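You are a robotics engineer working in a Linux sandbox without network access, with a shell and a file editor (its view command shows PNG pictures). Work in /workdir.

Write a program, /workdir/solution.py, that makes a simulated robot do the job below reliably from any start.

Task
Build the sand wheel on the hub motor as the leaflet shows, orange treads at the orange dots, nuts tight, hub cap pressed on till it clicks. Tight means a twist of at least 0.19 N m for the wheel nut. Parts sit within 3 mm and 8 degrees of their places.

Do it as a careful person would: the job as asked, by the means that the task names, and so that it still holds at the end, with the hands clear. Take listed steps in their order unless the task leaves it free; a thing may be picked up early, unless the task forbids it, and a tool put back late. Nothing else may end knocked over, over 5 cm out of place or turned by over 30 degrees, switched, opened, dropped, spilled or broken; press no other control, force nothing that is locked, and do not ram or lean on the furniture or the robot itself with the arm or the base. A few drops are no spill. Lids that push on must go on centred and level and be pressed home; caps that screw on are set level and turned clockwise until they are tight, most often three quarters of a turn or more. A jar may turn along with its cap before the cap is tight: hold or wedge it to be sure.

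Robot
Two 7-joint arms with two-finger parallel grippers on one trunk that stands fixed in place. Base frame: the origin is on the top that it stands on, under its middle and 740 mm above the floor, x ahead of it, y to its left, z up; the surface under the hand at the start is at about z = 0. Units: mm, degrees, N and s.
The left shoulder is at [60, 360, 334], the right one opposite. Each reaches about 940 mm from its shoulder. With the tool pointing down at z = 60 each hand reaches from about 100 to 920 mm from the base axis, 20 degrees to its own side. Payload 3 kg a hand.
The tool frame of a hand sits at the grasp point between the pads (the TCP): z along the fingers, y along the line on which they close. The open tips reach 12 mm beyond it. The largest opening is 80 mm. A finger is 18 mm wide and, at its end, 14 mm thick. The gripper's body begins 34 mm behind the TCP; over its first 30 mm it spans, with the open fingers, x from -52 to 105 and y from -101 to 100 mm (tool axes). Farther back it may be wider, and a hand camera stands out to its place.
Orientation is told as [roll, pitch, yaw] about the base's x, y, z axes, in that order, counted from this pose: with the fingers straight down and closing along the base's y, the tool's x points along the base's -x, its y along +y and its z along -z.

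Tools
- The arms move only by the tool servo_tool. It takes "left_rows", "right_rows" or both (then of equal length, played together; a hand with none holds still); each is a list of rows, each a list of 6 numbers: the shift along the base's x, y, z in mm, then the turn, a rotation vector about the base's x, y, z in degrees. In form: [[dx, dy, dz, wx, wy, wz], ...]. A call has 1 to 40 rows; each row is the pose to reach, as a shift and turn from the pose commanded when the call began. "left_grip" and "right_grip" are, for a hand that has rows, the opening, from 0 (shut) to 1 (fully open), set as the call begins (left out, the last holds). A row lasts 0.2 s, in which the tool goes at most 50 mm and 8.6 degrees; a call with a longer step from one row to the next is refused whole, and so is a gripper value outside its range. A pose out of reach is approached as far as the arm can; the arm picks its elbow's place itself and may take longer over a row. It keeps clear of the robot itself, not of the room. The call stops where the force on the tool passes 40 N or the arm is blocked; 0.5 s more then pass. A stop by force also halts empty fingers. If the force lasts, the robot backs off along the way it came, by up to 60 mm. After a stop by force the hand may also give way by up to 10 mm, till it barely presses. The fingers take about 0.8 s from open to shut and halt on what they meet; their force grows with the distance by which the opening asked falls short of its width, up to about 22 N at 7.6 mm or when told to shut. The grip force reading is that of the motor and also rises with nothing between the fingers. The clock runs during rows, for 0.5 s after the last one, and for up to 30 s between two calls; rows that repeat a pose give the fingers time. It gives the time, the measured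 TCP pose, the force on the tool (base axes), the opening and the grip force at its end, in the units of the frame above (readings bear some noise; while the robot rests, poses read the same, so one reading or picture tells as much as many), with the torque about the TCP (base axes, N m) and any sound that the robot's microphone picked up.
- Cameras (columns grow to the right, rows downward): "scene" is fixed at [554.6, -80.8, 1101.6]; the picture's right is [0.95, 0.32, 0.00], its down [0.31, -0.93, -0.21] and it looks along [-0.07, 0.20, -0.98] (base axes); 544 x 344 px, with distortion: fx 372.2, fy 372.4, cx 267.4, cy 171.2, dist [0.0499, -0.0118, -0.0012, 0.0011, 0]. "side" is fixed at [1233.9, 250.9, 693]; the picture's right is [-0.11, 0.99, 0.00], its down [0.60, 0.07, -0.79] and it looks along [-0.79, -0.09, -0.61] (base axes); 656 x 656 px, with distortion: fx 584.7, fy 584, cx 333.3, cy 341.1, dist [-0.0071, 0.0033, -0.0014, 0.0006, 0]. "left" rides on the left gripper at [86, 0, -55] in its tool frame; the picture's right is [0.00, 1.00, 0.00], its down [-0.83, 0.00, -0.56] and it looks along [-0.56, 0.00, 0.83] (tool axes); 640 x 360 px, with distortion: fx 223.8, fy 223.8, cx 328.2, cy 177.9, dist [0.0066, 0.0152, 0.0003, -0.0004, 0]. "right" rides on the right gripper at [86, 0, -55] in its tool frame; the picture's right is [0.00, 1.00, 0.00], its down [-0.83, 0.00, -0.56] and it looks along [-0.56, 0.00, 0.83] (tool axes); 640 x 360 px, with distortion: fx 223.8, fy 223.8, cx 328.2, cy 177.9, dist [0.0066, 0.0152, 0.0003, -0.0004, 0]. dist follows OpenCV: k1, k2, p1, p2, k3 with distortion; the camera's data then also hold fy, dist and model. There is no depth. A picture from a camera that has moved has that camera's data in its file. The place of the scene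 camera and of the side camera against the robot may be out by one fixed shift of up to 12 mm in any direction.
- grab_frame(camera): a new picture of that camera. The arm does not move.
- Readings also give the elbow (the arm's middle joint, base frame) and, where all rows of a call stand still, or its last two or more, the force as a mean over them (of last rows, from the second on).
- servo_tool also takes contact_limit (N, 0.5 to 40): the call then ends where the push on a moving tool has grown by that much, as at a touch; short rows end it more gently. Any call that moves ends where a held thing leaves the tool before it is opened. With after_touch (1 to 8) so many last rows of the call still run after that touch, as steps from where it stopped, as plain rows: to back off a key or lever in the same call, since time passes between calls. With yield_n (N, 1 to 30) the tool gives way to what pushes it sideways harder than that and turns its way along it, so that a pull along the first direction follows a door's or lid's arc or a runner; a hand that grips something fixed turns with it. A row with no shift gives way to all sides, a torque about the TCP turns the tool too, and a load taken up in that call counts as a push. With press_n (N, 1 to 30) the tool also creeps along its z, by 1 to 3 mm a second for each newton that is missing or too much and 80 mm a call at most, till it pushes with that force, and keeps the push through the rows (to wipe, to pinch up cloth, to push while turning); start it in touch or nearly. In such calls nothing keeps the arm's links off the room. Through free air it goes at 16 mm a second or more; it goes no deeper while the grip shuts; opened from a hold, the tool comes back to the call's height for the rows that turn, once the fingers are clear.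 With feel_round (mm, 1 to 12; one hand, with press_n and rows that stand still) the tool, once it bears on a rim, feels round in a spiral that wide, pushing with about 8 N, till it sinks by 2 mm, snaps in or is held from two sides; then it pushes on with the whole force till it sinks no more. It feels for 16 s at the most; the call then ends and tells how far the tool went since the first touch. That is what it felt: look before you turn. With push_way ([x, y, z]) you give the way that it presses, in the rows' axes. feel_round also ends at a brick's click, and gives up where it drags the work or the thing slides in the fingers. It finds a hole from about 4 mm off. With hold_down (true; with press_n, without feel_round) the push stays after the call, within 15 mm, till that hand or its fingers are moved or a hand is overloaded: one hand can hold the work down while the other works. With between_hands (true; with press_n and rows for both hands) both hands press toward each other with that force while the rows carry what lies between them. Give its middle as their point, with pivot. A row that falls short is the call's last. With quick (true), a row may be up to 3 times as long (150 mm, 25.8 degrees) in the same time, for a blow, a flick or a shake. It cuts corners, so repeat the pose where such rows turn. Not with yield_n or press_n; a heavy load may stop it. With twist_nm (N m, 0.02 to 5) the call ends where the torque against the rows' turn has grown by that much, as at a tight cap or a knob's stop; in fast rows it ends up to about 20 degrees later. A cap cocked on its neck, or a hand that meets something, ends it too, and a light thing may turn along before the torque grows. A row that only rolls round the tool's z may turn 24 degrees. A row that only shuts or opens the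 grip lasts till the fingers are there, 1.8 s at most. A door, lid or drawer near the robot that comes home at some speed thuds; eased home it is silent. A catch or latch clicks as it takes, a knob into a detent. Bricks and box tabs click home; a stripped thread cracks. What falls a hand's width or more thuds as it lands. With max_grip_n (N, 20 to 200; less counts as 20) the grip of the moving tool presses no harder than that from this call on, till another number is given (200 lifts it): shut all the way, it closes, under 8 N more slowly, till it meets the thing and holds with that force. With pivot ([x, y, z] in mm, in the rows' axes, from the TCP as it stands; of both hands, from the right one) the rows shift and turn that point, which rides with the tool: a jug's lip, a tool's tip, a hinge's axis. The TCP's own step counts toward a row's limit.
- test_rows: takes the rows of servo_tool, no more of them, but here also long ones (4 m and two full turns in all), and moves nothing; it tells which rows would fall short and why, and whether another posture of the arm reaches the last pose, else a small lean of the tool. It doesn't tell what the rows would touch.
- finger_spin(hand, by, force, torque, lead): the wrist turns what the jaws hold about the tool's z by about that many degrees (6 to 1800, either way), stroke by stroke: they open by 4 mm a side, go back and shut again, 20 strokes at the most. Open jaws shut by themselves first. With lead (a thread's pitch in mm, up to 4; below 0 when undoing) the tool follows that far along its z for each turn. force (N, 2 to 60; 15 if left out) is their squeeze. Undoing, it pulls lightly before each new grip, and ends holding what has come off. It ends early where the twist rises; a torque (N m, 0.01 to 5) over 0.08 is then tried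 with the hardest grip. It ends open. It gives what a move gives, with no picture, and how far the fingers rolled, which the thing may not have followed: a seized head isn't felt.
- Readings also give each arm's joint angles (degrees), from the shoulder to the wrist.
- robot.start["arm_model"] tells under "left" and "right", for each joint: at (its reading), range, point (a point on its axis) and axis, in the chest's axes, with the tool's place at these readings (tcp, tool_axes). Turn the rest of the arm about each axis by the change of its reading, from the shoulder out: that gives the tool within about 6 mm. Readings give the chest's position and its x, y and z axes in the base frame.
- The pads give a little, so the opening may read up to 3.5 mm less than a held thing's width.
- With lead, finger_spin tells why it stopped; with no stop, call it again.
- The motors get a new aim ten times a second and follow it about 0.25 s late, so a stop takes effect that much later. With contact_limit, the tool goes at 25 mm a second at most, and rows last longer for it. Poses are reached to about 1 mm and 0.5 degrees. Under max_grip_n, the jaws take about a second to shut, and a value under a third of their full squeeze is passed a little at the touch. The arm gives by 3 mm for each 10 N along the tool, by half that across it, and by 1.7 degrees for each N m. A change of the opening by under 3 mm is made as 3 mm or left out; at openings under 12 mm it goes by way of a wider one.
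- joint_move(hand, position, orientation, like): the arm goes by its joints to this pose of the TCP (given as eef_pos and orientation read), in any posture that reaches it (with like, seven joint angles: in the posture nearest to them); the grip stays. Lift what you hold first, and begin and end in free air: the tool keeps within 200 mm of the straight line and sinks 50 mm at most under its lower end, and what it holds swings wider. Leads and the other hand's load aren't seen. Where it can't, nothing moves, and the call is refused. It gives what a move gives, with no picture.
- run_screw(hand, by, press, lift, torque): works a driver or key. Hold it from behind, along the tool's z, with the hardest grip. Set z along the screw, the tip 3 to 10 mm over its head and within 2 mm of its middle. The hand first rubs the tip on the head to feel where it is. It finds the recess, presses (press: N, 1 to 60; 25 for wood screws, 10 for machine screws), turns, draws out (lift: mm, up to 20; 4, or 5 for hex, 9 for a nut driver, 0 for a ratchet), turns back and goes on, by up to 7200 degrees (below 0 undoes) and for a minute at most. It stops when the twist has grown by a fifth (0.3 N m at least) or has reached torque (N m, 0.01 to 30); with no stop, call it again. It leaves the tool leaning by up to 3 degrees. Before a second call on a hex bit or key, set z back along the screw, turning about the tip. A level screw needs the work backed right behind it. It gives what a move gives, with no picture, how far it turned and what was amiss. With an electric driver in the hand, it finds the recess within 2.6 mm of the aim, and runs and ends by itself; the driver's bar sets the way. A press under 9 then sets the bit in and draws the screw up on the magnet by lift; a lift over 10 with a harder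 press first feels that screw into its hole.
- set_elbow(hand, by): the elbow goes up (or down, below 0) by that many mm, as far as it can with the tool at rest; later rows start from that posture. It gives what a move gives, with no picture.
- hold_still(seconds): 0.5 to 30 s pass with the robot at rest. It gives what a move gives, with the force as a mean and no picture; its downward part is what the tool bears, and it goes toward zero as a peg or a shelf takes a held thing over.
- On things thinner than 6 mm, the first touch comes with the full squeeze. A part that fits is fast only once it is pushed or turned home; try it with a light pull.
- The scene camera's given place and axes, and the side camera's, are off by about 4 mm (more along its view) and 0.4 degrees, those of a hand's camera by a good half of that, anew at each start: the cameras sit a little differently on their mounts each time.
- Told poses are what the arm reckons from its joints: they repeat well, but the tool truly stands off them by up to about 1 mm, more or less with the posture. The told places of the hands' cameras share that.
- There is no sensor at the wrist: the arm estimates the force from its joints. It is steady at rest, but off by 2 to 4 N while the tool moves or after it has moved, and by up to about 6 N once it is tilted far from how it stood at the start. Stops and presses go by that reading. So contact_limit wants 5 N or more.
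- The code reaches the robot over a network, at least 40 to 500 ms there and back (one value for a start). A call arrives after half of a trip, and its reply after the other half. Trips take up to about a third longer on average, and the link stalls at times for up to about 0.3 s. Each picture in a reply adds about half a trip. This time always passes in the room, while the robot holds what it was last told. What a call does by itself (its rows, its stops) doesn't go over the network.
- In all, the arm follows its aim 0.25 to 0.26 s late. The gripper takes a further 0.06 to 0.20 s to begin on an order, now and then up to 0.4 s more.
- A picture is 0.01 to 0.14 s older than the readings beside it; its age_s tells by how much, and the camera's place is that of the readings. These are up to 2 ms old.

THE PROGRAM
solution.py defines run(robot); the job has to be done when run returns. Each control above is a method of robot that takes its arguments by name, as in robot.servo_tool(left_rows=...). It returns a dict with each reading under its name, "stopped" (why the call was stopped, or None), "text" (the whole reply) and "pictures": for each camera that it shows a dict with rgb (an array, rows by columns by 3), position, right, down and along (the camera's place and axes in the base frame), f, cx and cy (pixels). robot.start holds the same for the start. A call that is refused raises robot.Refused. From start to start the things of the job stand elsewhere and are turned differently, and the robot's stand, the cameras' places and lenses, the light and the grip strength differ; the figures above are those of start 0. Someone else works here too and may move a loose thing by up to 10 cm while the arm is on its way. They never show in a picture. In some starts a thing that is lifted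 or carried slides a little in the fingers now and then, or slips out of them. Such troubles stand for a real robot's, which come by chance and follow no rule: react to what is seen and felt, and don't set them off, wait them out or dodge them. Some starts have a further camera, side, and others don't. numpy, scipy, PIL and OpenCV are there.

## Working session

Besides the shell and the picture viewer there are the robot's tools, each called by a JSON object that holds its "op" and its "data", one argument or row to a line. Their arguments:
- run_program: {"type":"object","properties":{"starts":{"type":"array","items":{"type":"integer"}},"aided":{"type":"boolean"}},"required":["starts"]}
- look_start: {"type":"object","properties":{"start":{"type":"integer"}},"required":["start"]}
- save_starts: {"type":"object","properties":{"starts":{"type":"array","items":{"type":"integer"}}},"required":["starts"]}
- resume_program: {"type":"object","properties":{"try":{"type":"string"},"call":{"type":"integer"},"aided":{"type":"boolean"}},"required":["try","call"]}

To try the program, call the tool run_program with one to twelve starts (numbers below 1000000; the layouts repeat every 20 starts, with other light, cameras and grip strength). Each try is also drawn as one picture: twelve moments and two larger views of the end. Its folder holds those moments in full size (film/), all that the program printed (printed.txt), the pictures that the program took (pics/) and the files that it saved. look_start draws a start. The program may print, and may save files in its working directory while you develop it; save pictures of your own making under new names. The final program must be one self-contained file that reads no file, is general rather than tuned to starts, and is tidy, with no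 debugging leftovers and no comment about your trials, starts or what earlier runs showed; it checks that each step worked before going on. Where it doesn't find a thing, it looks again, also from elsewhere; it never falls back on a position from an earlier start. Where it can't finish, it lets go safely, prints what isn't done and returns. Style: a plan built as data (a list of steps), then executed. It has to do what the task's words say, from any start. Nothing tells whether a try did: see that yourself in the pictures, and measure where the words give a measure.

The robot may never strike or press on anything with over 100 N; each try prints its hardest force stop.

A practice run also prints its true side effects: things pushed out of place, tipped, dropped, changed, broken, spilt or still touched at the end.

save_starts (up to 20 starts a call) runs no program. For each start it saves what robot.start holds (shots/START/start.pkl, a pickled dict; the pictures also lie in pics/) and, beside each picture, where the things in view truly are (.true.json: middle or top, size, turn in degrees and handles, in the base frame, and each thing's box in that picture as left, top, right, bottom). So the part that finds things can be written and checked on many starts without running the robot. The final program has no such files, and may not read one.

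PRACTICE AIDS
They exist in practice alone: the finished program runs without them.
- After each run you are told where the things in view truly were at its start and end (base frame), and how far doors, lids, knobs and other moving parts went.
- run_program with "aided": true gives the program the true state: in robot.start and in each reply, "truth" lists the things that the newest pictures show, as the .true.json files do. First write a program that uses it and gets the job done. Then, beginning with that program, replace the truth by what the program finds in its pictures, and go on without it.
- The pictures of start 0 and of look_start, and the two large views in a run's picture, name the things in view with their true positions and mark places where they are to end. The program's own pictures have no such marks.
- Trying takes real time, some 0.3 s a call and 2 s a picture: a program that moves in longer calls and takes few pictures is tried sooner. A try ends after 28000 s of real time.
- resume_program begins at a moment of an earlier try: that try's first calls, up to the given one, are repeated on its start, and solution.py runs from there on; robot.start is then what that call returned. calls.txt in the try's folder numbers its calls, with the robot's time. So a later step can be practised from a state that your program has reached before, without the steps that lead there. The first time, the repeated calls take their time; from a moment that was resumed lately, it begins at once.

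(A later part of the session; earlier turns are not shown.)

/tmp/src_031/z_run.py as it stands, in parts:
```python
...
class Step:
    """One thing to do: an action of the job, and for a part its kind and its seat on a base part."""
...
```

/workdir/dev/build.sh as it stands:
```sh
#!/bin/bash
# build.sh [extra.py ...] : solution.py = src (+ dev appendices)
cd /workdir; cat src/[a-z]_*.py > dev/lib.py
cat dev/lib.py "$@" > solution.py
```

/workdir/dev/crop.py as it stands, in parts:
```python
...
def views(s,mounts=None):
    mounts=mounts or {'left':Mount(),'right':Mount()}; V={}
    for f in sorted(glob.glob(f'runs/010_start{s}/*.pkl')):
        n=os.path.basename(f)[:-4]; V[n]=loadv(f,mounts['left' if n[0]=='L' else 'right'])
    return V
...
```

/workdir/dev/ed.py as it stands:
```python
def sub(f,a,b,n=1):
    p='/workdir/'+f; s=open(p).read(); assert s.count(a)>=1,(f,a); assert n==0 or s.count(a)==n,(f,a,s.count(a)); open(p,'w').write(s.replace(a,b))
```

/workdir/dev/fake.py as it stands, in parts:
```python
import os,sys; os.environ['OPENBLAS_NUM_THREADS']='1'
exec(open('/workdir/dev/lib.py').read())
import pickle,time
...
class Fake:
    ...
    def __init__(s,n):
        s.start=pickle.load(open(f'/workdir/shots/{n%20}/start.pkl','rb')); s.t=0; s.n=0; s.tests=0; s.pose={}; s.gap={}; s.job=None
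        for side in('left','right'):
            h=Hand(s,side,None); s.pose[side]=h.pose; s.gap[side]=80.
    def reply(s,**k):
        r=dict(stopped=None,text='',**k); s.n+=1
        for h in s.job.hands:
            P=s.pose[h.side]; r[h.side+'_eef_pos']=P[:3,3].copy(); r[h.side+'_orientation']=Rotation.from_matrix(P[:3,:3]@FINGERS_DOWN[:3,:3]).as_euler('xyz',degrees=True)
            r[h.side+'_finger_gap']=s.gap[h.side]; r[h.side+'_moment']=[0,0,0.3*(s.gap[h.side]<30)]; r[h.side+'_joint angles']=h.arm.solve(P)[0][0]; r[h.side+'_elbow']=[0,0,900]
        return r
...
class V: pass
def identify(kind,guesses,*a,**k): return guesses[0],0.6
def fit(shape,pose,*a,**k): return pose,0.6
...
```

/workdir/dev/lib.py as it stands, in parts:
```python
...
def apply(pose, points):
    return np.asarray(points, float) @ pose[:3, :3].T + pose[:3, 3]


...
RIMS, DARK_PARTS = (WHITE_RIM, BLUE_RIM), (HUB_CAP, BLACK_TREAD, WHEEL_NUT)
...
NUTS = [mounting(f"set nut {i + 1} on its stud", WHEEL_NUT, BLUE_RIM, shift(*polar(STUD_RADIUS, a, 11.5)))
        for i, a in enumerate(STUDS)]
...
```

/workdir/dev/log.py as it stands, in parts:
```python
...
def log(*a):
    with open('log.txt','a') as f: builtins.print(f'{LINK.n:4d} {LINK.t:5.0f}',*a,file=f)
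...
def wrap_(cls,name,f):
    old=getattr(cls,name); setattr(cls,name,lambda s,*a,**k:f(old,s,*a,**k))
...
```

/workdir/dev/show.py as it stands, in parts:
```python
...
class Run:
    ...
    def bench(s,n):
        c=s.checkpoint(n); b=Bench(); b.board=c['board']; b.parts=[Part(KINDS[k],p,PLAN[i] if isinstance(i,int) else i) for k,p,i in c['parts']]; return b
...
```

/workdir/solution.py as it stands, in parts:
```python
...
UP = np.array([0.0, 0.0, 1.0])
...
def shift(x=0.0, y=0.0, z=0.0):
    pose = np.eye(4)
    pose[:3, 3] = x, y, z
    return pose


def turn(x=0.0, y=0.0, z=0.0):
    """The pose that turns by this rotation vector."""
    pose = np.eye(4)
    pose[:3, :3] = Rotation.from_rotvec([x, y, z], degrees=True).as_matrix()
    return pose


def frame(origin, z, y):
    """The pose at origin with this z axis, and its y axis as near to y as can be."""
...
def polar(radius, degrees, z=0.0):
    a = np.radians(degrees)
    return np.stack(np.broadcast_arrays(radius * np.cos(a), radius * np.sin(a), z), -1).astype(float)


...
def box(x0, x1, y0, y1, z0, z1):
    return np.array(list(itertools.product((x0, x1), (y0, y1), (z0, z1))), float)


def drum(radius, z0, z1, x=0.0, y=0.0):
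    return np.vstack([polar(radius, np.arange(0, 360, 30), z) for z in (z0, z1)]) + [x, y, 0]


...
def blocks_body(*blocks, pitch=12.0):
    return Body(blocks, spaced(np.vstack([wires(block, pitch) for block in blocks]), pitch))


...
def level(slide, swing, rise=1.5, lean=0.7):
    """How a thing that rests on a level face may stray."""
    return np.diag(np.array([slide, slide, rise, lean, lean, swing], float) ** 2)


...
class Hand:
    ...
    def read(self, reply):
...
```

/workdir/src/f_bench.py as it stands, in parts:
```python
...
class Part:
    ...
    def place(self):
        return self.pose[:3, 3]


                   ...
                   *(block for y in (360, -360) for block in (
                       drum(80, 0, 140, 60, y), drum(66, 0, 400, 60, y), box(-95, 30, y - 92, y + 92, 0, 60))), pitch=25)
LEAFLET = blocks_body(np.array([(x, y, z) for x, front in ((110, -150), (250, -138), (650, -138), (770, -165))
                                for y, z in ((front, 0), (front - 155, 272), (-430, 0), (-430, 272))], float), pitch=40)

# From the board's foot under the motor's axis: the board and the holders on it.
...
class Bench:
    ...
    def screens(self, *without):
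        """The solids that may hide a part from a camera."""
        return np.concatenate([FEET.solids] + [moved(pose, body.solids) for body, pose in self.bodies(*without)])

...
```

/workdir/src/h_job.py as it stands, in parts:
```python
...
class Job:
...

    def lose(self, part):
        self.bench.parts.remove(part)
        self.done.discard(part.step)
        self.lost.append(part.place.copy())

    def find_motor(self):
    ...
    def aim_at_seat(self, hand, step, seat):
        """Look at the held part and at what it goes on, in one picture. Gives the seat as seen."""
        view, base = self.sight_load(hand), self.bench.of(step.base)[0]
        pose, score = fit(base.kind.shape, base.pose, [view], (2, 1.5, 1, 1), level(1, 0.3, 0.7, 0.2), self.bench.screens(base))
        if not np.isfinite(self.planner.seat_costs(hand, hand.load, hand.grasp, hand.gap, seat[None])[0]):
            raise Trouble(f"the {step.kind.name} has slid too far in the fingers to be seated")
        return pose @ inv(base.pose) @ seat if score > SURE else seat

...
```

```bash
cd /workdir; cat src/g_plan.py src/z_run.py; cat dev/log.py; awk 'length>120{print FILENAME": "FNR": "length}' src/*
```

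```text
# ---------------------------------------------------------------- choosing grasps and ways

LET_GO = 8.0    # by how much the jaws open to let a part go
LEEWAY = 1.0    # the room that the fingers keep from other things as they come to a part


@dataclass(eq=False)
class Take:
    """A way for a hand to take a part: the number of the grasp, and the opening to come with."""
    hand: Hand
    part: Part
    index: int
    gap: float
    cost: float

    @property
    def grasp(self):
        return self.part.kind.grasps.poses[self.index]

    @property
    def width(self):
        return self.part.kind.grasps.widths[self.index]

    @property
    def tool(self):
        return self.part.pose @ self.grasp

    def lift(self, tool):
        """The two poses by which the part is lifted; a small one leaves the way the fingers came."""
        first = shift(z=20) @ tool
        return [first, first @ shift(z=-30) if self.part.kind.shape in (NUT, CAP) else shift(z=30) @ first]


class Planner:
    """Chooses poses and ways that the arms reach without touching anything."""

    def __init__(self, bench, hands):
        self.bench, self.hands = bench, hands
        self.failed = []    # hands and tool poses that have not worked
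        self.leeway = LEEWAY

    def other(self, hand):
        return self.hands[hand is self.hands[0]]

    @staticmethod
    def arm_room(hand, joints, things):
        """How near the wrist and the forearm come to the things."""
        points = hand.arm.forward(joints)[1]
        middles = points[:, 4:5] + np.linspace(0, 0.6, 4)[:, None] * (points[:, 3:4] - points[:, 4:5])
        large = [moved(pose, body.solids) for body, pose in things if body.reach > 60 and body is not FEET]
        return outside(np.concatenate(large), middles).min(1) - 65

    def costs(self, hand, tools, gaps, things, moves=(shift(z=-20), shift(z=-STAND_OFF)), least=1.0):
        """How awkward it is for a hand to come to each tool pose; infinite where it can't."""
        tools = np.reshape(tools, (-1, 4, 4))
        gaps, costs = np.round(gaps + np.zeros(len(tools))).astype(int), np.full(len(tools), np.inf)
        for gap in set(gaps):
            k, room = np.flatnonzero(gaps == gap), np.full(len(tools), np.inf)
            for move in (np.eye(4), *moves):
                room[k] = np.minimum(room[k], clearance(gripper(gap), tools[k] @ move, things))
                k = k[room[k] > least]
            if len(k):
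                joints, margin = hand.arm.solve(tools[k])
                margin = np.minimum(margin, hand.arm.solve(tools[k] @ shift(z=-STAND_OFF))[1])
                cost = 5 * np.exp(-np.maximum(margin, 0) / 15) + 8 * np.exp(-room[k] / 3)
                costs[k] = np.where((margin > 5) & (self.arm_room(hand, joints, things) > 0), cost, np.inf)
        return costs

    def shunned(self, hand, tool):
        """How many times the hand has failed at about this pose."""
        return sum(hand is who and np.all(np.less(apart(tool, pose), (25, 14))) for who, pose in self.failed)

    def takes(self, part, things):
        """The ways in which a resting part can be taken."""
        grasps, takes, axis = part.kind.grasps, [], part.pose[:3, 2]
        if part.kind.shape.round_part and abs(axis[2]) < 0.87:      # on its side, one line of its grasps is made level
            part.pose = frame(part.place, axis, np.cross(UP, axis))
        tools = part.pose @ grasps.poses
        steep = np.flatnonzero(lean(tools) < 62)
        near_feet = ramp(clearance(gripper(40), tools[steep], [(FEET, np.eye(4))], 30.0), 30, 5)
        for hand in self.hands:
            costs = [self.costs(hand, tools[steep], grasps.widths[steep] + spare, things, least=self.leeway) + extra
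                     for spare, extra in ((14, 0), (7, 2))]
            for k, wide, narrow, crowded in zip(steep, *costs, near_feet):
                cost = min(wide, narrow) + grasps.costs[k] + (lean(tools[k]) / 22) ** 2 + 14 * crowded
                take = Take(hand, part, k, grasps.widths[k] + (14 if wide <= narrow else 7), cost)
                if cost < np.inf and clearance(
                        gripper(round(take.width)), take.lift(tools[k]), things, 1.0).min() > self.leeway - 1:
                    takes.append(take)
        return takes

    def lies_free(self, part):
        """Whether the part can be lifted without lifting another."""
        lifted = [shift(z=rise) @ part.pose for rise in (6, 14, 25, 40)]
        return clearance(part.kind.shape, lifted, self.bench.bodies(part), 1.0).min() > -2

    def seat_costs(self, hand, part, grasp, width, seats):
        """How awkward each of the seats is for a part held in this way."""
        tools = seats @ shift(z=part.kind.home) @ grasp
        costs = self.costs(hand, tools, width + LET_GO, self.bench.things(part), least=-1.5)
        return np.where(lean(tools) < 52, costs + (lean(tools) / 15) ** 2, np.inf)

    def seating_costs(self, hand, part, seats):
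        """For each of a part's grasps, the cost of its best seat."""
        grasps = part.kind.grasps
        costs = np.full(len(grasps.poses), np.inf)
        k = np.flatnonzero(grasps.seating)
        seats = seats[:1] if part.kind.shape.round_part else seats
        tools = seats[:, None] @ shift(z=part.kind.home) @ grasps.poses[k]
        gaps = np.tile(grasps.widths[k] + LET_GO, len(seats))
        found = self.costs(hand, tools, gaps, self.bench.things(part), least=0.0)
        costs[k] = found.reshape(len(seats), -1).min(0) + (lean(grasps.poses[k]) / 15) ** 2
        if part.kind.shape.round_part:
            twins = np.abs(grasps.poses[k, None, 2] - grasps.poses[None, k, 2]).sum(2) < 0.01
            costs[k] = np.where(twins, costs[k], np.inf).min(1)
        return costs

    def picks(self, parts, seats=None):
        """Ways to take one of the parts: to seat it at once, then to hand it over, then to set it down."""
        takes = [take for part in [part for part in parts if self.lies_free(part)] or parts
                 for take in self.takes(part, self.bench.things(part))]
        for take in takes:
            take.cost += 6 * self.shunned(take.hand, take.tool) + apart(take.hand.pose, take.tool)[0] / 600
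        takes.sort(key=lambda take: take.cost)
        if takes and seats is not None:
            ends = {hand: self.seating_costs(hand, takes[0].part, seats) for hand in self.hands}
            direct = sorted((take.cost + ends[take.hand][take.index], i) for i, take in enumerate(takes))
            yield from (takes[i] for cost, i in direct if cost < 22)
            pairs = [(take.cost + cost, i, index) for i, take in enumerate(takes[:250]) for cost, index in
                     self.partners(take.part, take.grasp, take.width, ends[self.other(take.hand)])[:2]]
            for _, i, index in sorted(pairs)[:60]:
                if self.meeting_places(takes[i].hand, takes[i].part, takes[i].grasp, takes[i].width, index):
                    yield takes[i]
        yield from sorted(takes, key=lambda take: take.cost + min(
            (cost for _, cost in self.rests(take.part.kind.shape, take.grasp, take.width)), default=50))

    @staticmethod
    def partners(part, grasp, width, ends):
        """Costs and numbers of the grasps in which a second hand can take over a held part to seat it."""
        grasps, found = part.kind.grasps, []
        spread = np.degrees(np.arccos(np.clip(grasps.poses[:, :3, 2] @ grasp[:3, 2], -1, 1)))
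        able = np.isfinite(ends) & (spread > 85)
        giver = [(gripper(round(gap)), grasp) for gap in (width, width + LET_GO)]
        for size in set(grasps.widths[able]):
            k = np.flatnonzero(able & (grasps.widths == size))
            room = clearance(gripper(round(size + 14)), grasps.poses[k], giver)
            k, room = k[room > 2], room[room > 2]
            room = np.minimum(room, clearance(gripper(round(size)), grasps.poses[k], giver))
            found += [(ends[i] + grasps.costs[i] + 25 / gap, i) for i, gap in zip(k, room) if gap > 2]
        return sorted(found)

    def meeting_places(self, giver, part, grasp, width, index):
        """Poses for a part, best first, in which the other hand can take it over in this grasp."""
        taker, taken = self.other(giver), part.kind.grasps.poses[index]
        across = (taken[:3, 2] - grasp[:3, 2]) * (1 if giver.side == "left" else -1)
        own = inv(frame(np.zeros(3), across, -taken[:3, 2] - grasp[:3, 2] + 1e-3 * taken[:3, 0]))
        places = np.array([self.bench.board @ shift(x, 110, z) @ frame(np.zeros(3), polar(1, a), UP) @ turn(z=roll) @ own
                           for x, z in ((190, 215), (-150, 240), (120, 300))
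                           for a in (65, 90, 115) for roll in range(-90, 91, 30)])
        things, costs = self.bench.things(part), 0.0
        for hand, held, gap in ((giver, grasp, width), (taker, taken, part.kind.grasps.widths[index])):
            costs += self.costs(hand, places @ held, gap + 14, things, least=9.0) + (lean(places @ held) / 70) ** 2
        costs += places[:, 2, 3] / 100
        return [places[i] for i in np.argsort(costs)[:6] if np.isfinite(costs[i])]

    @staticmethod
    def rests(shape, grasp, width):
        """Poses on a floor, with their costs, in which a part held in this way can be set down."""
        rests = [(shape.resting(up) @ turn(z=a), cost) for up, cost in shape.rests
                 for a in (range(0, 360, 30) if shape.round_part and not up[2] else [0])]
        return [(rest, cost + (lean(rest @ grasp) / 30) ** 2) for rest, cost in rests if lean(rest @ grasp) < 65
                and apply(rest @ grasp, gripper(round(width + LET_GO)).dots)[:, 2].min() > -1.5]

    def resting_places(self, hand):
        """Poses, best first, in which the held part could be set down on a free spot."""
        part, spots = hand.load, self.bench.free_spots(hand.load)[:30:3]
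        found = []
        for rest, cost in self.rests(part.kind.shape, hand.grasp, hand.gap):
            if part.kind.shape is TREAD and rest[2, 2] > 0.99:      # on its tab, it stands well only between rails
                found += [(pose, cost) for pose in self.bench.free_rails(part)]
                cost += 25
            found += [(shift(*spot) @ turn(z=a) @ rest, cost + 0.3 * i)
                      for i, spot in enumerate(spots) for a in range(0, 360, 45)]
        if not found:
            return []
        places, costs = (np.array(column) for column in zip(*found))
        tools = shift(z=2) @ places @ hand.grasp
        costs += self.costs(hand, tools, hand.gap + LET_GO, self.bench.things(part), least=0.0)
        return [places[i] for i in np.argsort(costs)[:12] if np.isfinite(costs[i])]

    def way(self, hand, goal, gap=None, then=()):
        """Rows through free air to the goal, from which the arm can go on through `then`; or None."""
        other = self.other(hand)
        things = self.bench.things(hand.load) + [(gripper(round(other.gap)), other.pose)]
        moving = [(gripper(round(max(hand.gap, gap or 0))), np.eye(4))]
        moving += [(hand.load.kind.shape, inv(hand.grasp))] if hand.load else []
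        dots = np.vstack([apply(pose, body.dots) for body, pose in moving])

        def raised(pose, height):
            return shift(z=max(0.0, height - apply(pose, dots)[:, 2].min())) @ pose

        def is_clear(rows):
            poses = np.array([pose for a, b in zip([hand.aim] + rows, rows) for pose in line(a, b, 23)])
            room = np.min([clearance(body, poses @ pose, things, 14.0) for body, pose in moving], 0)
            steps = np.array([[between(end, pose) for pose in poses] for end in (hand.aim, goal)])
            across = np.linalg.norm(steps[..., [0, 1, 3, 4, 5]], axis=2).min(0)
            need = np.minimum(0.06 * across - 1, 12)
            need = np.where(np.linalg.norm(steps[0], axis=1) < 50, np.minimum(need, room[0] - 2), need)
            return (room > need).all() and self.arm_room(hand, hand.arm.solve(poses)[0], things).min() > 0

        def exits(pose):
            """Ways to leave a pose, or to come to it. Beside the robot's own feet, the first leads away from them."""
            cramped = clearance(gripper(40), pose, [(FEET, np.eye(4))], 60.0)[0] < 60
            inward = shift(*(90 * unit((hub - pose)[:2, 3])), 25) @ pose
            return int(cramped) * [[inward]] + [[], [pose @ shift(z=-80)]]

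        hub = over(apply(self.bench.board, [0, 60, 0]) if self.bench.board is not None else goal[:3, 3], 0)
        detours, asked = list(itertools.product(exits(hand.aim), exits(goal))), 0
        routes = list(itertools.product(([], [hub]), detours, (95, 165, 300)))
        if len(detours) > 4:
            routes.sort(key=lambda route: (len(route[0]), route[2]))
        for middle, (leave, arrive), height in routes:
            ends = [(leave or [hand.aim])[0], *middle, (arrive or [goal])[0]]
            stops = [hand.aim, *leave, *(raised(pose, height) for pose in ends), *arrive, goal]
            if apart(hand.aim, goal)[0] < 70 and apart(hand.aim, goal)[1] < 20 and not asked and height == 95:
                stops = [hand.aim, goal]
            rows = [row for a, b in zip(stops, stops[1:]) for row in hand.sweep(a, b)] + [goal]
            if is_clear(rows):
                if hand.reaches(rows + list(then)):
                    return rows
                asked += 1
                if asked == len(detours) // 2 + 1:
                    break
        return None


# ---------------------------------------------------------------- the plan

@dataclass(eq=False)
class Step:
    """One thing to do: an action of the job, and for a part its kind and its seat on a base part."""
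    words: str
    action: object
    kind: Kind = None
    base: Kind = None
    seat: np.ndarray = None


def mounting(words, kind, base, seat):
    return Step(words, Job.mount, kind, base, seat)


def on(earlier, words, action):
    """A step that works on the part which an earlier step has seated."""
    return Step(words, lambda job, _: action(job, earlier))


def plain(words, action):
    return Step(words, lambda job, _: action(job))


def slot(number):
    return turn(z=40 * number) @ shift(SLOT_RADIUS, 0, TREAD_HALF)


NUTS = [mounting(f"set nut {i + 1} on its stud", WHEEL_NUT, BLUE_RIM, shift(*polar(STUD_RADIUS, a, 11.5)))
        for i, a in enumerate(STUDS)]
CAPPING = mounting("set the hub cap on", HUB_CAP, BLUE_RIM, shift(z=18.7))

PLAN = [
    plain("find the hub motor", Job.find_motor),
    plain("calibrate the hand cameras", Job.calibrate),
    plain("look for the parts", Job.survey),
    plain("make room round the motor", Job.make_room),
    mounting("put the slotted rim on the studs", WHITE_RIM, HUB, shift(z=8)),
    *[mounting(f"put an orange tread in slot {n + 1}", ORANGE_TREAD, WHITE_RIM, slot(n)) for n in (0, 3, 6)],
    *[mounting(f"put a black tread in slot {n + 1}", BLACK_TREAD, WHITE_RIM, slot(n)) for n in (1, 2, 4, 5, 7, 8)],
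    plain("check the treads", Job.check_treads),
    mounting("put the outer rim on", BLUE_RIM, HUB, shift(z=63.7)),
    *[step for i, nut in enumerate(NUTS) for step in (nut, on(nut, f"screw nut {i + 1} down", Job.screw_down))],
    *[on(nut, f"tighten nut {i + 1}", Job.tighten) for i, nut in enumerate(NUTS)],
    CAPPING,
    on(CAPPING, "press the hub cap home", Job.press_home),
    plain("clear the hands", Job.clear_hands),
]
TRIES = 10      # for each step


def run(robot):
    job, tries = Job(robot), dict.fromkeys(PLAN, 0)
    while len(job.done) < len(PLAN):
        step = next(step for step in PLAN if step not in job.done)
        if tries[step] == TRIES:
            break
        tries[step] += 1
        print(step.words)
        try:
            job.tidy_up()
            step.action(job, step)
            job.done.add(step)
        except Trouble as trouble:
            print("  trouble:", trouble)
    else:
        print("The wheel is built.")
        return
    try:
        job.let_go()
    except Trouble as trouble:
        print("  trouble:", trouble)
    print("Not done:", "; ".join(step.words for step in PLAN if step not in job.done))


# ======== dev appendix
import pickle, time, os, sys, builtins, traceback
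try:
    import threadpoolctl; threadpoolctl.threadpool_limits(1)
except Exception: pass
cv2.setNumThreads(1)
np.set_printoptions(precision=1,suppress=True,linewidth=200)
CFG=dict(stop=None,troubles=99,resume=None,skip=())
KINDS={k.name:k for k in (HUB,)+RIMS+SMALL_PARTS}
class Link:
    def __init__(s,robot): s.r=robot; s.start=robot.start; s.n=0; s.t=0; s.Refused=robot.Refused; s.truth={}; s.last=None
    def __getattr__(s,k):
        def f(**a):
            try: r=getattr(s.r,k)(**a)
            except s.r.Refused as e: log('   REFUSED',k,str(e)[:200]); raise
            finally: s.n+=1
            s.t=r.get('t',s.t)
            if k=='grab_frame': s.last=r.get('truth'); s.pics=r['pictures']
            if k=='test_rows':
                if 'every row' not in r['text']: log('   test',list(a)[0][:5],r['text'][:190].replace('\n',' '))
            elif r.get('stopped') and 'as much as was asked' not in r['stopped']: log('   STOP',k,r['stopped'][:200])
            if r.get('heard'): log('   HEARD',r['heard'])
            if k=='set_elbow': log('   elbow',a['hand'][0],round(a['by']),r[a['hand']+'_elbow'][2],np.round(r[a['hand']+'_joint angles']).astype(int))
            if k=='hold_still': log('   M',r['left_moment'],r['right_moment'])
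            if k in('finger_spin','joint_move'): log('  ',k,r.get('fingers rolled'),r.get('stopped'))
            return r
        return f
LINK=None; META={}; FITS=[]
def log(*a):
    with open('log.txt','a') as f: builtins.print(f'{LINK.n:4d} {LINK.t:5.0f}',*a,file=f)
class Halt(Exception): pass
def terr(kind,pose):
    if not LINK.last: return ''
    c=apply(pose,[3.6,0,-3.85] if kind.shape is TREAD else [0,0,{'slotted rim':6,'outer rim':1.5,'hub motor':14}.get(kind.name,0)])
    T=[t for t in LINK.last if t['name']==kind.name]
    if not T: return 'truth none'
    t=min(T,key=lambda t:np.linalg.norm(c-t['centre'])); return f"terr {c-t['centre']} tilt {angle(pose[:3,2],UP):.0f}/{t['tilt']}"
def wrap_(cls,name,f):
    old=getattr(cls,name); setattr(cls,name,lambda s,*a,**k:f(old,s,*a,**k))
def _look(old,s):
    v=old(s); v.n=LINK.n; p=LINK.pics[s.side]
    META[v.n]=dict(pic={k:p[k] for k in p if k!='rgb'},side=s.side,tool=s.pose,gap=s.gap,error=s.mount.error,offset=s.mount.offset,truth=LINK.last); return v
wrap_(Hand,'look',_look)
def _sight(old,s,hand,part,guesses,view=None):
    pose,score=old(s,hand,part,guesses,view); FITS.append((LINK.n,part.kind.name,part.pose,pose,score))
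    log(f"   see {hand.side[0]}{'H' if hand.load else ' '} {part.kind.name} {score:.2f} n{len(guesses)} d{between(part.pose,pose)} {terr(part.kind,pose)}"); return pose,score
wrap_(Job,'sight',_sight)
def _grip(old,s,t):
    log(f'   grip {t.hand.side[0]} {t.part.kind.name} at {t.part.place.round()} w{t.width:.0f} lean {lean(t.tool):.0f} gap+{t.gap-t.width:.0f} cost {t.cost:.1f} spot {t.grasp[:3,3]} along {t.grasp[:3,2]}')
    old(s,t); log(f"   got {t.hand.gap} off {between(t.tool,t.hand.pose)[:3]} F{t.hand.reply[t.hand.side+'_ft_force']} j{np.round(t.hand.reply[t.hand.side+'_joint angles']).astype(int)}")
wrap_(Job,'grip',_grip)
def _aim(old,s,hand,step,seat):
    r=old(s,hand,step,seat); s._seat=r; log('   anchor',between(seat,r)); return r
wrap_(Job,'aim_at_seat',_aim)
def _rel(old,s,hand):
    if getattr(s,'_seat',None) is not None and hand.load: log('   let go at',between(s._seat,hand.load.pose),'F',hand.reply[hand.side+'_ft_force'])
    s._seat=None; old(s,hand)
wrap_(Job,'release',_rel)
for _n in('hand_over','set_down','search','survey'):
    wrap_(Job,_n,lambda old,s,*a,_n=_n,**k:(log('  ',_n.upper()),old(s,*a,**k))[1])
def _stock(old,s,views,low,high):
    t=time.process_time(); old(s,views,low,high); last=LINK.last
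    LINK.last=[x for v in views for x in (META[v.n]['truth'] or [])]
    log(f'   stock {len(views)} views {[v.n for v in views]} {time.process_time()-t:.0f}s missing',{k.name:n for k,n in s.missing().items()})
    FITS.extend((-views[-1].n,p.kind.name,p.pose,p.pose,0) for p in s.parts)
    for p in s.loose():
        if (low<p.place).all() and (p.place<high).all(): log('     ',p.kind.name,p.place.round(),terr(p.kind,p.pose))
    LINK.last=last
wrap_(Bench,'take_stock',_stock)
def _tight(old,s,step):
    TW=[]; og=Hand.set_gap
    def sg(h,gap):
        b=h.twist; og(h,gap)
        if gap==38: TW.append(round(b-h.twist,2))
    Hand.set_gap=sg
    try: old(s,step)
    finally: log('   twists',TW); Hand.set_gap=og
    if step is NUTS[0]:
        h=min(s.hands,key=lambda h:np.linalg.norm(h.pose[:3,3]-s.seat_of(step)[:3,3])); st=h.aim; C=[]
        for _ in range(5):
            h.set_gap(25); h.play(line(st,st@turn(z=24),swing=4)); b=h.twist; h.set_gap(38); C.append(round(b-h.twist,2)); h.move(st)
        log('   control',C)
wrap_(Job,'tighten',_tight)
for _st in PLAN:
    if _st.words.startswith('tighten'): _st.action=lambda job,_,n=NUTS[int(_st.words[-1])-1]:job.tighten(n)
_run=run
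def run(robot):
    global LINK,print,Job
    LINK=Link(robot); job=[]; troubles=[]; J=Job; t0=time.time()
    ck=pickle.load(open(CFG['resume'],'rb')) if CFG['resume'] else None
    if ck: LINK.start={**ck['start'],**robot.start}; LINK.n=ck['n']
    init=J.__init__
    def init2(s,r):
        init(s,r); job.append(s)
        if ck:
            s.bench.board=ck['board']; s.bench.parts=[Part(KINDS[k],p,PLAN[i] if isinstance(i,int) else i) for k,p,i in ck['parts']]
            s.done={PLAN[i] for i in ck['done']}; s.lost=ck['lost']
            for h,m,(ld,g) in zip(s.hands,ck['mounts'],ck['loads']):
                h.mount.__dict__.update(m)
                if ld is not None: h.load,h.grasp=s.bench.parts[ld],g
                h.read(LINK.start); h.aim=h.pose
        s.done|={st for st in PLAN if any(w in st.words for w in CFG['skip'])}
    J.__init__=init2
    def pr(*a):
        text=' '.join(map(str,a)); s=job[0]; log(text,f'[cpu {time.process_time():.0f} real {time.time()-t0:.0f}]')
        if 'trouble' in text:
            troubles.append(text)
            if len(troubles)>=CFG['troubles']: raise Halt
        if any(text==st.words for st in PLAN):
            if text.startswith('look for'): log('   mounts',*[between(np.eye(4),h.mount.error).round(2).tolist() for h in s.hands],s.hands[0].mount.offset,terr(HUB,s.bench.of(HUB)[0].pose),heading(s.bench.board[:3,0]).round(2))
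            CK[LINK.n]=pickle.dumps(dict(n=LINK.n,start={k:v for k,v in LINK.start.items() if k not in('pictures','truth')},board=s.bench.board,parts=[(p.kind.name,p.pose,PLAN.index(p.step) if p.step in PLAN else p.step) for p in s.bench.parts],done=[PLAN.index(x) for x in s.done],lost=s.lost,mounts=[h.mount.__dict__ for h in s.hands],loads=[(s.bench.parts.index(h.load) if h.load else None,h.grasp) for h in s.hands]))
            if CFG['stop'] and CFG['stop'] in text: raise Halt
    CK={}; print=pr
    try: _run(LINK)
    except Halt: pass
    except Exception: log(traceback.format_exc()); builtins.print('CRASH',traceback.format_exc()[-300:])
    pickle.dump(dict(meta=META,fits=FITS,ck=CK),open('dbg.pkl','wb'))
    import resource
    builtins.print(f'done {len(job[0].done)}/{len(PLAN)} troubles {len(troubles)} cpu {time.process_time():.0f} real {time.time()-t0:.0f} MB {resource.getrusage(0).ru_maxrss//1000}')
src/f_bench.py: 101: 121
src/g_plan.py: 159: 121
src/h_job.py: 341: 128
```

```bash
cd /workdir; cat dev/ed.py; cat > /tmp/e3.py <<'EOF'
import sys; sys.path.insert(0,'/workdir/dev')
from ed import sub
sub('src/f_bench.py','''LEAFLET = blocks_body(np.array([(x, y, z) for x, front in ((110, -150), (250, -138), (650, -138), (770, -165))
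                                for y, z in ((front, 0), (front - 155, 272), (-430, 0), (-430, 272))], float), pitch=40)''',
'''LEAFLET = blocks_body(np.array([(x, y, z) for x, front in ((110, -150), (250, -138), (650, -138), (770, -165))
                                for y, z in ((front, 0), (front - 155, 272), (-430, 0), (-430, 272))], float),
                      pitch=40)''')
sub('src/f_bench.py','''                       drum(80, 0, 140, 60, y), drum(66, 0, 400, 60, y), box(-95, 30, y - 92, y + 92, 0, 60))), pitch=25)''',
'''                       drum(80, 0, 140, 60, y), drum(66, 0, 400, 60, y), box(-95, 30, y - 92, y + 92, 0, 60))),
                   pitch=25)''')
sub('src/g_plan.py','''        places = np.array([self.bench.board @ shift(x, 110, z) @ frame(np.zeros(3), polar(1, a), UP) @ turn(z=roll) @ own
                           for x, z in ((190, 215), (-150, 240), (120, 300))
                           for a in (65, 90, 115) for roll in range(-90, 91, 30)])''',
'''        places = np.array([self.bench.board @ frame((x, 110, z), polar(1, a), UP) @ turn(z=roll) @ own
                           for x, z in ((190, 215), (-150, 240), (120, 300))
                           for a in (65, 90, 115) for roll in range(-90, 91, 30)])''')
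sub('src/h_job.py','''        pose, score = fit(base.kind.shape, base.pose, [view], (2, 1.5, 1, 1), level(1, 0.3, 0.7, 0.2), self.bench.screens(base))''',
'''        pose, score = fit(base.kind.shape, base.pose, [view], (2, 1.5, 1, 1), level(1, 0.3, 0.7, 0.2),
                          self.bench.screens(base))''')
sub('src/h_job.py','''    def lose(self, part):
        self.bench.parts.remove(part)
        self.done.discard(part.step)
        self.lost.append(part.place.copy())
''','''    def unseat(self, part):
        """Count a part as loose again, and all steps that were done to it as not done."""
        if part.step:
            self.done -= {step for step in self.done if part.step in (step, step.after)}
            part.step = None

    def lose(self, part):
        self.unseat(part)
        self.bench.parts.remove(part)
        self.lost.append(part.place.copy())
''')
sub('src/h_job.py','''                self.done.discard(part.step)
                part.step = None
                wrong.append(part)''','''                self.unseat(part)
                wrong.append(part)''')
sub('src/z_run.py','''    seat: np.ndarray = None
''','''    seat: np.ndarray = None
    after: object = None    # the step that has seated the part which this one works on
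''')
sub('src/z_run.py','''    return Step(words, lambda job, _: action(job, earlier))''','''    return Step(words, lambda job, step: action(job, step.after), after=earlier)''')
EOF
python3 /tmp/e3.py; dev/build.sh; awk 'length>120{print FILENAME": "FNR": "length}' src/*; python3 -m pyflakes solution.py 2>&1 | head; python3 - <<'EOF'
import ast,re,collections
src=open('/workdir/solution.py').read()
t=ast.parse(src)
names=collections.Counter(re.findall(r'[A-Za-z_][A-Za-z_0-9]*',re.sub(r'(?s)""".*?"""|#[^\n]*','',src)))
print([n for n,c in names.items() if c==1 and n in {getattr(x,'name',None) for x in ast.walk(t)}|{x.id for x in ast.walk(t) if isinstance(x,ast.Name) and isinstance(x.ctx,ast.Store)}|{x.attr for x in ast.walk(t) if isinstance(x,ast.Attribute) and isinstance(x.ctx,ast.Store)}|{x.arg for x in ast.walk(t) if isinstance(x,ast.arg)}])
# unused locals
for f in ast.walk(t):
    if isinstance(f,ast.FunctionDef):
        st={x.id for x in ast.walk(f) if isinstance(x,ast.Name) and isinstance(x.ctx,ast.Store)}|{a.arg for a in f.args.args}
        ld={x.id for x in ast.walk(f) if isinstance(x,ast.Name) and isinstance(x.ctx,ast.Load)}
        u=st-ld-{'_','self'}
        if u: print(f.name,u)
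EOF
cat dev/fake.py
```

```text
def sub(f,a,b,n=1):
    p='/workdir/'+f; s=open(p).read(); assert s.count(a)>=1,(f,a); assert n==0 or s.count(a)==n,(f,a,s.count(a)); open(p,'w').write(s.replace(a,b))
python3.13: No module named pyflakes
['numpy', 'run']
import os,sys; os.environ['OPENBLAS_NUM_THREADS']='1'
exec(open('/workdir/dev/lib.py').read())
import pickle,time
np.set_printoptions(precision=1,suppress=True,linewidth=170)
KINDS={k.name:k for k in (HUB,)+RIMS+SMALL_PARTS}
class Fake:
    class Refused(Exception): pass
    def __init__(s,n):
        s.start=pickle.load(open(f'/workdir/shots/{n%20}/start.pkl','rb')); s.t=0; s.n=0; s.tests=0; s.pose={}; s.gap={}; s.job=None
        for side in('left','right'):
            h=Hand(s,side,None); s.pose[side]=h.pose; s.gap[side]=80.
    def reply(s,**k):
        r=dict(stopped=None,text='',**k); s.n+=1
        for h in s.job.hands:
            P=s.pose[h.side]; r[h.side+'_eef_pos']=P[:3,3].copy(); r[h.side+'_orientation']=Rotation.from_matrix(P[:3,:3]@FINGERS_DOWN[:3,:3]).as_euler('xyz',degrees=True)
            r[h.side+'_finger_gap']=s.gap[h.side]; r[h.side+'_moment']=[0,0,0.3*(s.gap[h.side]<30)]; r[h.side+'_joint angles']=h.arm.solve(P)[0][0]; r[h.side+'_elbow']=[0,0,900]
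        return r
    def servo_tool(s,**a):
        for side in('left','right'):
            rows=a.get(side+'_rows')
            if rows is None: continue
            d=np.diff(np.vstack([np.zeros(6),rows]),axis=0); assert len(rows)<=40 and np.linalg.norm(d[:,:3],axis=1).max()<=50
            P=[s.pose[side]]+[stepped(s.pose[side],np.array(r)) for r in rows]; assert max(apart(p,q)[1] for p,q in zip(P,P[1:]))<=8.6
            s.pose[side]=P[-1]; s.t+=0.2*len(rows)+0.8
            if side+'_grip' in a: s.gap[side]=80*a[side+'_grip'] or s.width
        return s.reply(**({'heard':'snap'} if 'press_n' in a else {}))
    def test_rows(s,**a):
        s.tests+=1; (k,rows),=a.items(); side=k[:-5]; h=s.job.hands[side=='right']
        m=h.arm.solve([stepped(s.pose[side],np.array(r)) for r in rows])[1]
        return dict(text='every row is in reach' if m.min()>-3 else 'short')
    def grab_frame(s,**a): return s.reply()
    def finger_spin(s,**a): s.job.spin(); return {**s.reply(),'stopped':'twist'}
    def joint_move(s,hand,**a): s.pose[hand]=s.job.hands[hand=='right'].home; return s.reply()
class V: pass
def identify(kind,guesses,*a,**k): return guesses[0],0.6
def fit(shape,pose,*a,**k): return pose,0.6
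def go(n,verbose):
    R=Fake(n); job=Job(R); R.job=job; R.width=0; t0=time.time(); notes=[]
    job.look=lambda hand:V()
    job.bench.parts=[Part(KINDS[k],p,'fixed' if k=='hub motor' else None) for k,p in pickle.load(open(f'/workdir/../tmp/lays/lay{n}.pkl','rb'))]
    job.bench.board=job.bench.parts[0].pose@shift(z=-57)@turn(z=-90); job.bench.take_stock=lambda *a:None
    g=job.grip
    def grip(take): R.width=take.width; notes.append(f'{take.hand.side[0]}:w{take.width:.0f},l{lean(take.tool):.0f},g{take.gap-take.width:.0f},c{take.cost:.0f}'); g(take); R.width=0
    job.grip=grip
    sd=job.set_down
    def set_down(h): notes.append('ASIDE'); p=h.load; sd(h); notes.append(f'{p.place.round()} t{angle(p.pose[:3,2],UP):.0f}')
    job.set_down=set_down
    def spin():
        for p in job.bench.of(WHEEL_NUT):
            if p.step: p.pose[2,3]=job.seat_of(p.step)[2,3]
    job.spin=spin
    out=[]
    for h in job.hands:
        k=len(job.look_round(job.bench.parts[0].place,4,[h],155,(-10,22)))
        if k<4: out.append(f'calib {h.side} {k}')
    for step in PLAN[2:]:
        t1=time.time(); notes.clear(); f0=len(job.planner.failed)
        for k in range(3):
            try: job.tidy_up(); step.action(job,step); break
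            except Trouble as t: notes.append('TROUBLE '+str(t))
        odd=len(notes)>1 or time.time()-t1>6 or len(job.planner.failed)>f0
        if verbose or odd: out.append(f"{step.words}: {' '.join(notes)} [{time.time()-t1:.0f}s fails {len(job.planner.failed)-f0}]")
        if sum('TROUBLE' in x for x in notes)>2: break
    print(f'== {n}: cpu {time.time()-t0:.0f}s sim {R.t:.0f}s calls {R.n} tests {R.tests}\n  '+'\n  '.join(out),flush=True)
for n in sys.argv[1:]: go(int(n.rstrip('v')),n.endswith('v'))
```

```bash
cd /workdir; python3 - <<'EOF'
import sys; sys.path.insert(0,'dev')
from ed import sub
sub('dev/fake.py',"        return s.reply(**({'heard':'snap'} if 'press_n' in a else {}))","        return {**s.reply(**({'heard':'snap'} if 'press_n' in a else {})),**({'stopped':'twist'} if 'twist_nm' in a else {})}")
s=open('dev/log.py').read()
a=s.index("    if step is NUTS[0]:"); b=s.index("wrap_(Job,'tighten',_tight)")
s=s[:a]+s[b:]
open('dev/log.py','w').write(s)
EOF
ls /tmp/lays | head -3; (timeout 550 python3 dev/fake.py 0 19 18 > /tmp/f1.txt 2>&1 &  timeout 550 python3 dev/fake.py 3 8 11 > /tmp/f2.txt 2>&1; wait); cat /tmp/f1.txt /tmp/f2.txt | cut -c1-220
```

```text
lay0.pkl
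lay1.pkl
lay10.pkl
Traceback (most recent call last):
  File "/workdir/dev/fake.py", line 65, in <module>
    for n in sys.argv[1:]: go(int(n.rstrip('v')),n.endswith('v'))
                           ~~^^^^^^^^^^^^^^^^^^^^^^^^^^^^^^^^^^^^
  File "/workdir/dev/fake.py", line 59, in go
    try: job.tidy_up(); step.action(job,step); break
                        ~~~~~~~~~~~^^^^^^^^^^
  File "<string>", line 1750, in mount
  File "<string>", line 1652, in pick
  File "<string>", line 1594, in sight_load
AttributeError: 'V' object has no attribute 'eye'
Traceback (most recent call last):
  File "/workdir/dev/fake.py", line 65, in <module>
    for n in sys.argv[1:]: go(int(n.rstrip('v')),n.endswith('v'))
                           ~~^^^^^^^^^^^^^^^^^^^^^^^^^^^^^^^^^^^^
  File "/workdir/dev/fake.py", line 59, in go
    try: job.tidy_up(); step.action(job,step); break
                        ~~~~~~~~~~~^^^^^^^^^^
  File "<string>", line 1970, in <lambda>
  File "<string>", line 1727, in make_room
  File "<string>", line 1700, in move_aside
  File "<string>", line 1638, in pick
  File "<string>", line 1581, in sight
AttributeError: 'V' object has no attribute 'eye'
```

```bash
cd /workdir; python3 - <<'EOF'
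import sys; sys.path.insert(0,'dev')
from ed import sub
sub('dev/fake.py',"class V: pass","class V:\n    def __init__(s,h): s.eye=apply(h.pose,[86,0,-55])")
sub('dev/fake.py',"lambda hand:V()","lambda hand:V(hand)")
sub('dev/fake.py',"def identify(kind,guesses,*a,**k): return guesses[0],0.6","def identify(kind,guesses,views,*a,**k): return (shift(*(-0.00794*(guesses[0][:3,3]-views[0].eye)))@guesses[0] if kind in DARK_PARTS else guesses[0]),0.6")
EOF
(timeout 550 python3 dev/fake.py 0 19 18 > /tmp/f1.txt 2>&1 &  timeout 550 python3 dev/fake.py 3 8 11 > /tmp/f2.txt 2>&1; wait); cat /tmp/f1.txt /tmp/f2.txt | cut -c1-220
```

```text
== 0: cpu 67s sim 906s calls 414 tests 83
  put a black tread in slot 2: l:w26,l0,g14,c1 [7s fails 0]
  set nut 1 on its stud: r:w25,l0,g14,c2 [9s fails 0]
== 19: cpu 64s sim 1078s calls 498 tests 103
  put an orange tread in slot 7: l:w57,l0,g14,c6 r:w52,l58,g14,c0 [2s fails 0]
  put a black tread in slot 2: r:w26,l0,g14,c1 [6s fails 0]
  put a black tread in slot 6: l:w52,l0,g14,c4 r:w26,l45,g14,c0 [3s fails 0]
  put a black tread in slot 8: l:w26,l39,g14,c6 TROUBLE the black tread can't be passed on as it is held; it has to be set down and taken anew ASIDE [130.  87.  45.] t0 r:w26,l0,g14,c2 [4s fails 0]
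  put a black tread in slot 9: l:w52,l18,g14,c7 TROUBLE the black tread can't be passed on as it is held; it has to be set down and taken anew ASIDE [751. 264.  17.] t90 l:w52,l15,g14,c7 r:w26,l53,g14,c0 [3s fails 0]
  set nut 1 on its stud: r:w25,l0,g14,c2 [8s fails 0]
  set nut 3 on its stud: r:w15,l1,g14,c4 l:w25,l45,g14,c0 [4s fails 0]
== 18: cpu 63s sim 1039s calls 476 tests 97
  make room round the motor: r:w52,l1,g14,c5 ASIDE [421. 265.  17.] t90 [3s fails 0]
  put a black tread in slot 6: r:w52,l15,g14,c5 l:w26,l53,g14,c0 [4s fails 0]
  put a black tread in slot 8: l:w52,l29,g14,c6 r:w26,l53,g14,c0 [2s fails 0]
  put a black tread in slot 9: l:w52,l1,g7,c9 TROUBLE the black tread can't be passed on as it is held; it has to be set down and taken anew ASIDE [631. 264.  17.] t90 l:w52,l15,g14,c6 r:w26,l53,g14,c0 [3s fails 0]
  set nut 1 on its stud: r:w25,l0,g14,c2 [8s fails 0]
== 3: cpu 76s sim 1045s calls 481 tests 98
  make room round the motor: l:w52,l0,g14,c1 ASIDE [687. 151.  45.] t0 [2s fails 0]
  put a black tread in slot 8: l:w52,l16,g14,c5 r:w26,l53,g14,c0 [2s fails 0]
  put a black tread in slot 9: l:w52,l1,g14,c2 TROUBLE the black tread can't be passed on as it is held; it has to be set down and taken anew ASIDE [660. 264.  10.] t90 l:w52,l15,g14,c7 r:w26,l53,g14,c0 [3s fails 0]
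  set nut 1 on its stud: r:w25,l0,g14,c2 [9s fails 0]
  set nut 2 on its stud: r:w25,l0,g14,c1 [6s fails 0]
  set the hub cap on: r:w32,l30,g14,c10 l:w32,l75,g14,c0 [18s fails 0]
== 8: cpu 62s sim 1016s calls 469 tests 95
  put an orange tread in slot 7: l:w52,l25,g14,c3 ASIDE [605. 152.  45.] t0 TROUBLE no hand could take the orange tread at [625. 227.  20.] l:w52,l16,g7,c10 r:w52,l53,g14,c0 [3s fails 0]
  put a black tread in slot 2: l:w26,l0,g14,c1 [7s fails 0]
  put a black tread in slot 9: l:w52,l6,g7,c10 TROUBLE the black tread can't be passed on as it is held; it has to be set down and taken anew ASIDE [751. 265.  17.] t90 l:w52,l15,g14,c5 r:w26,l58,g14,c0 [3s fails 0]
  set nut 1 on its stud: r:w25,l0,g14,c2 [8s fails 0]
== 11: cpu 70s sim 1004s calls 462 tests 100
  look for the parts:  [1s fails 2]
  make room round the motor: l:w52,l8,g14,c7 ASIDE [801. 265.  17.] t90 [2s fails 0]
  put a black tread in slot 2: r:w26,l0,g14,c1 [6s fails 0]
  put a black tread in slot 9: l:w52,l15,g14,c5 r:w26,l58,g14,c0 [2s fails 0]
  set nut 1 on its stud: r:w25,l0,g14,c2 [10s fails 0]
  set nut 2 on its stud: r:w25,l0,g14,c1 [6s fails 0]
  set nut 3 on its stud: r:w15,l0,g14,c2 l:w25,l90,g14,c0 [10s fails 0]
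```

```bash
cd /workdir; dev/build.sh; python3 -m py_compile solution.py && rm -rf /tmp/src_036 && cp -r src /tmp/src_036 && cp solution.py /tmp/solution_036.py
```

```text
(no output)
```

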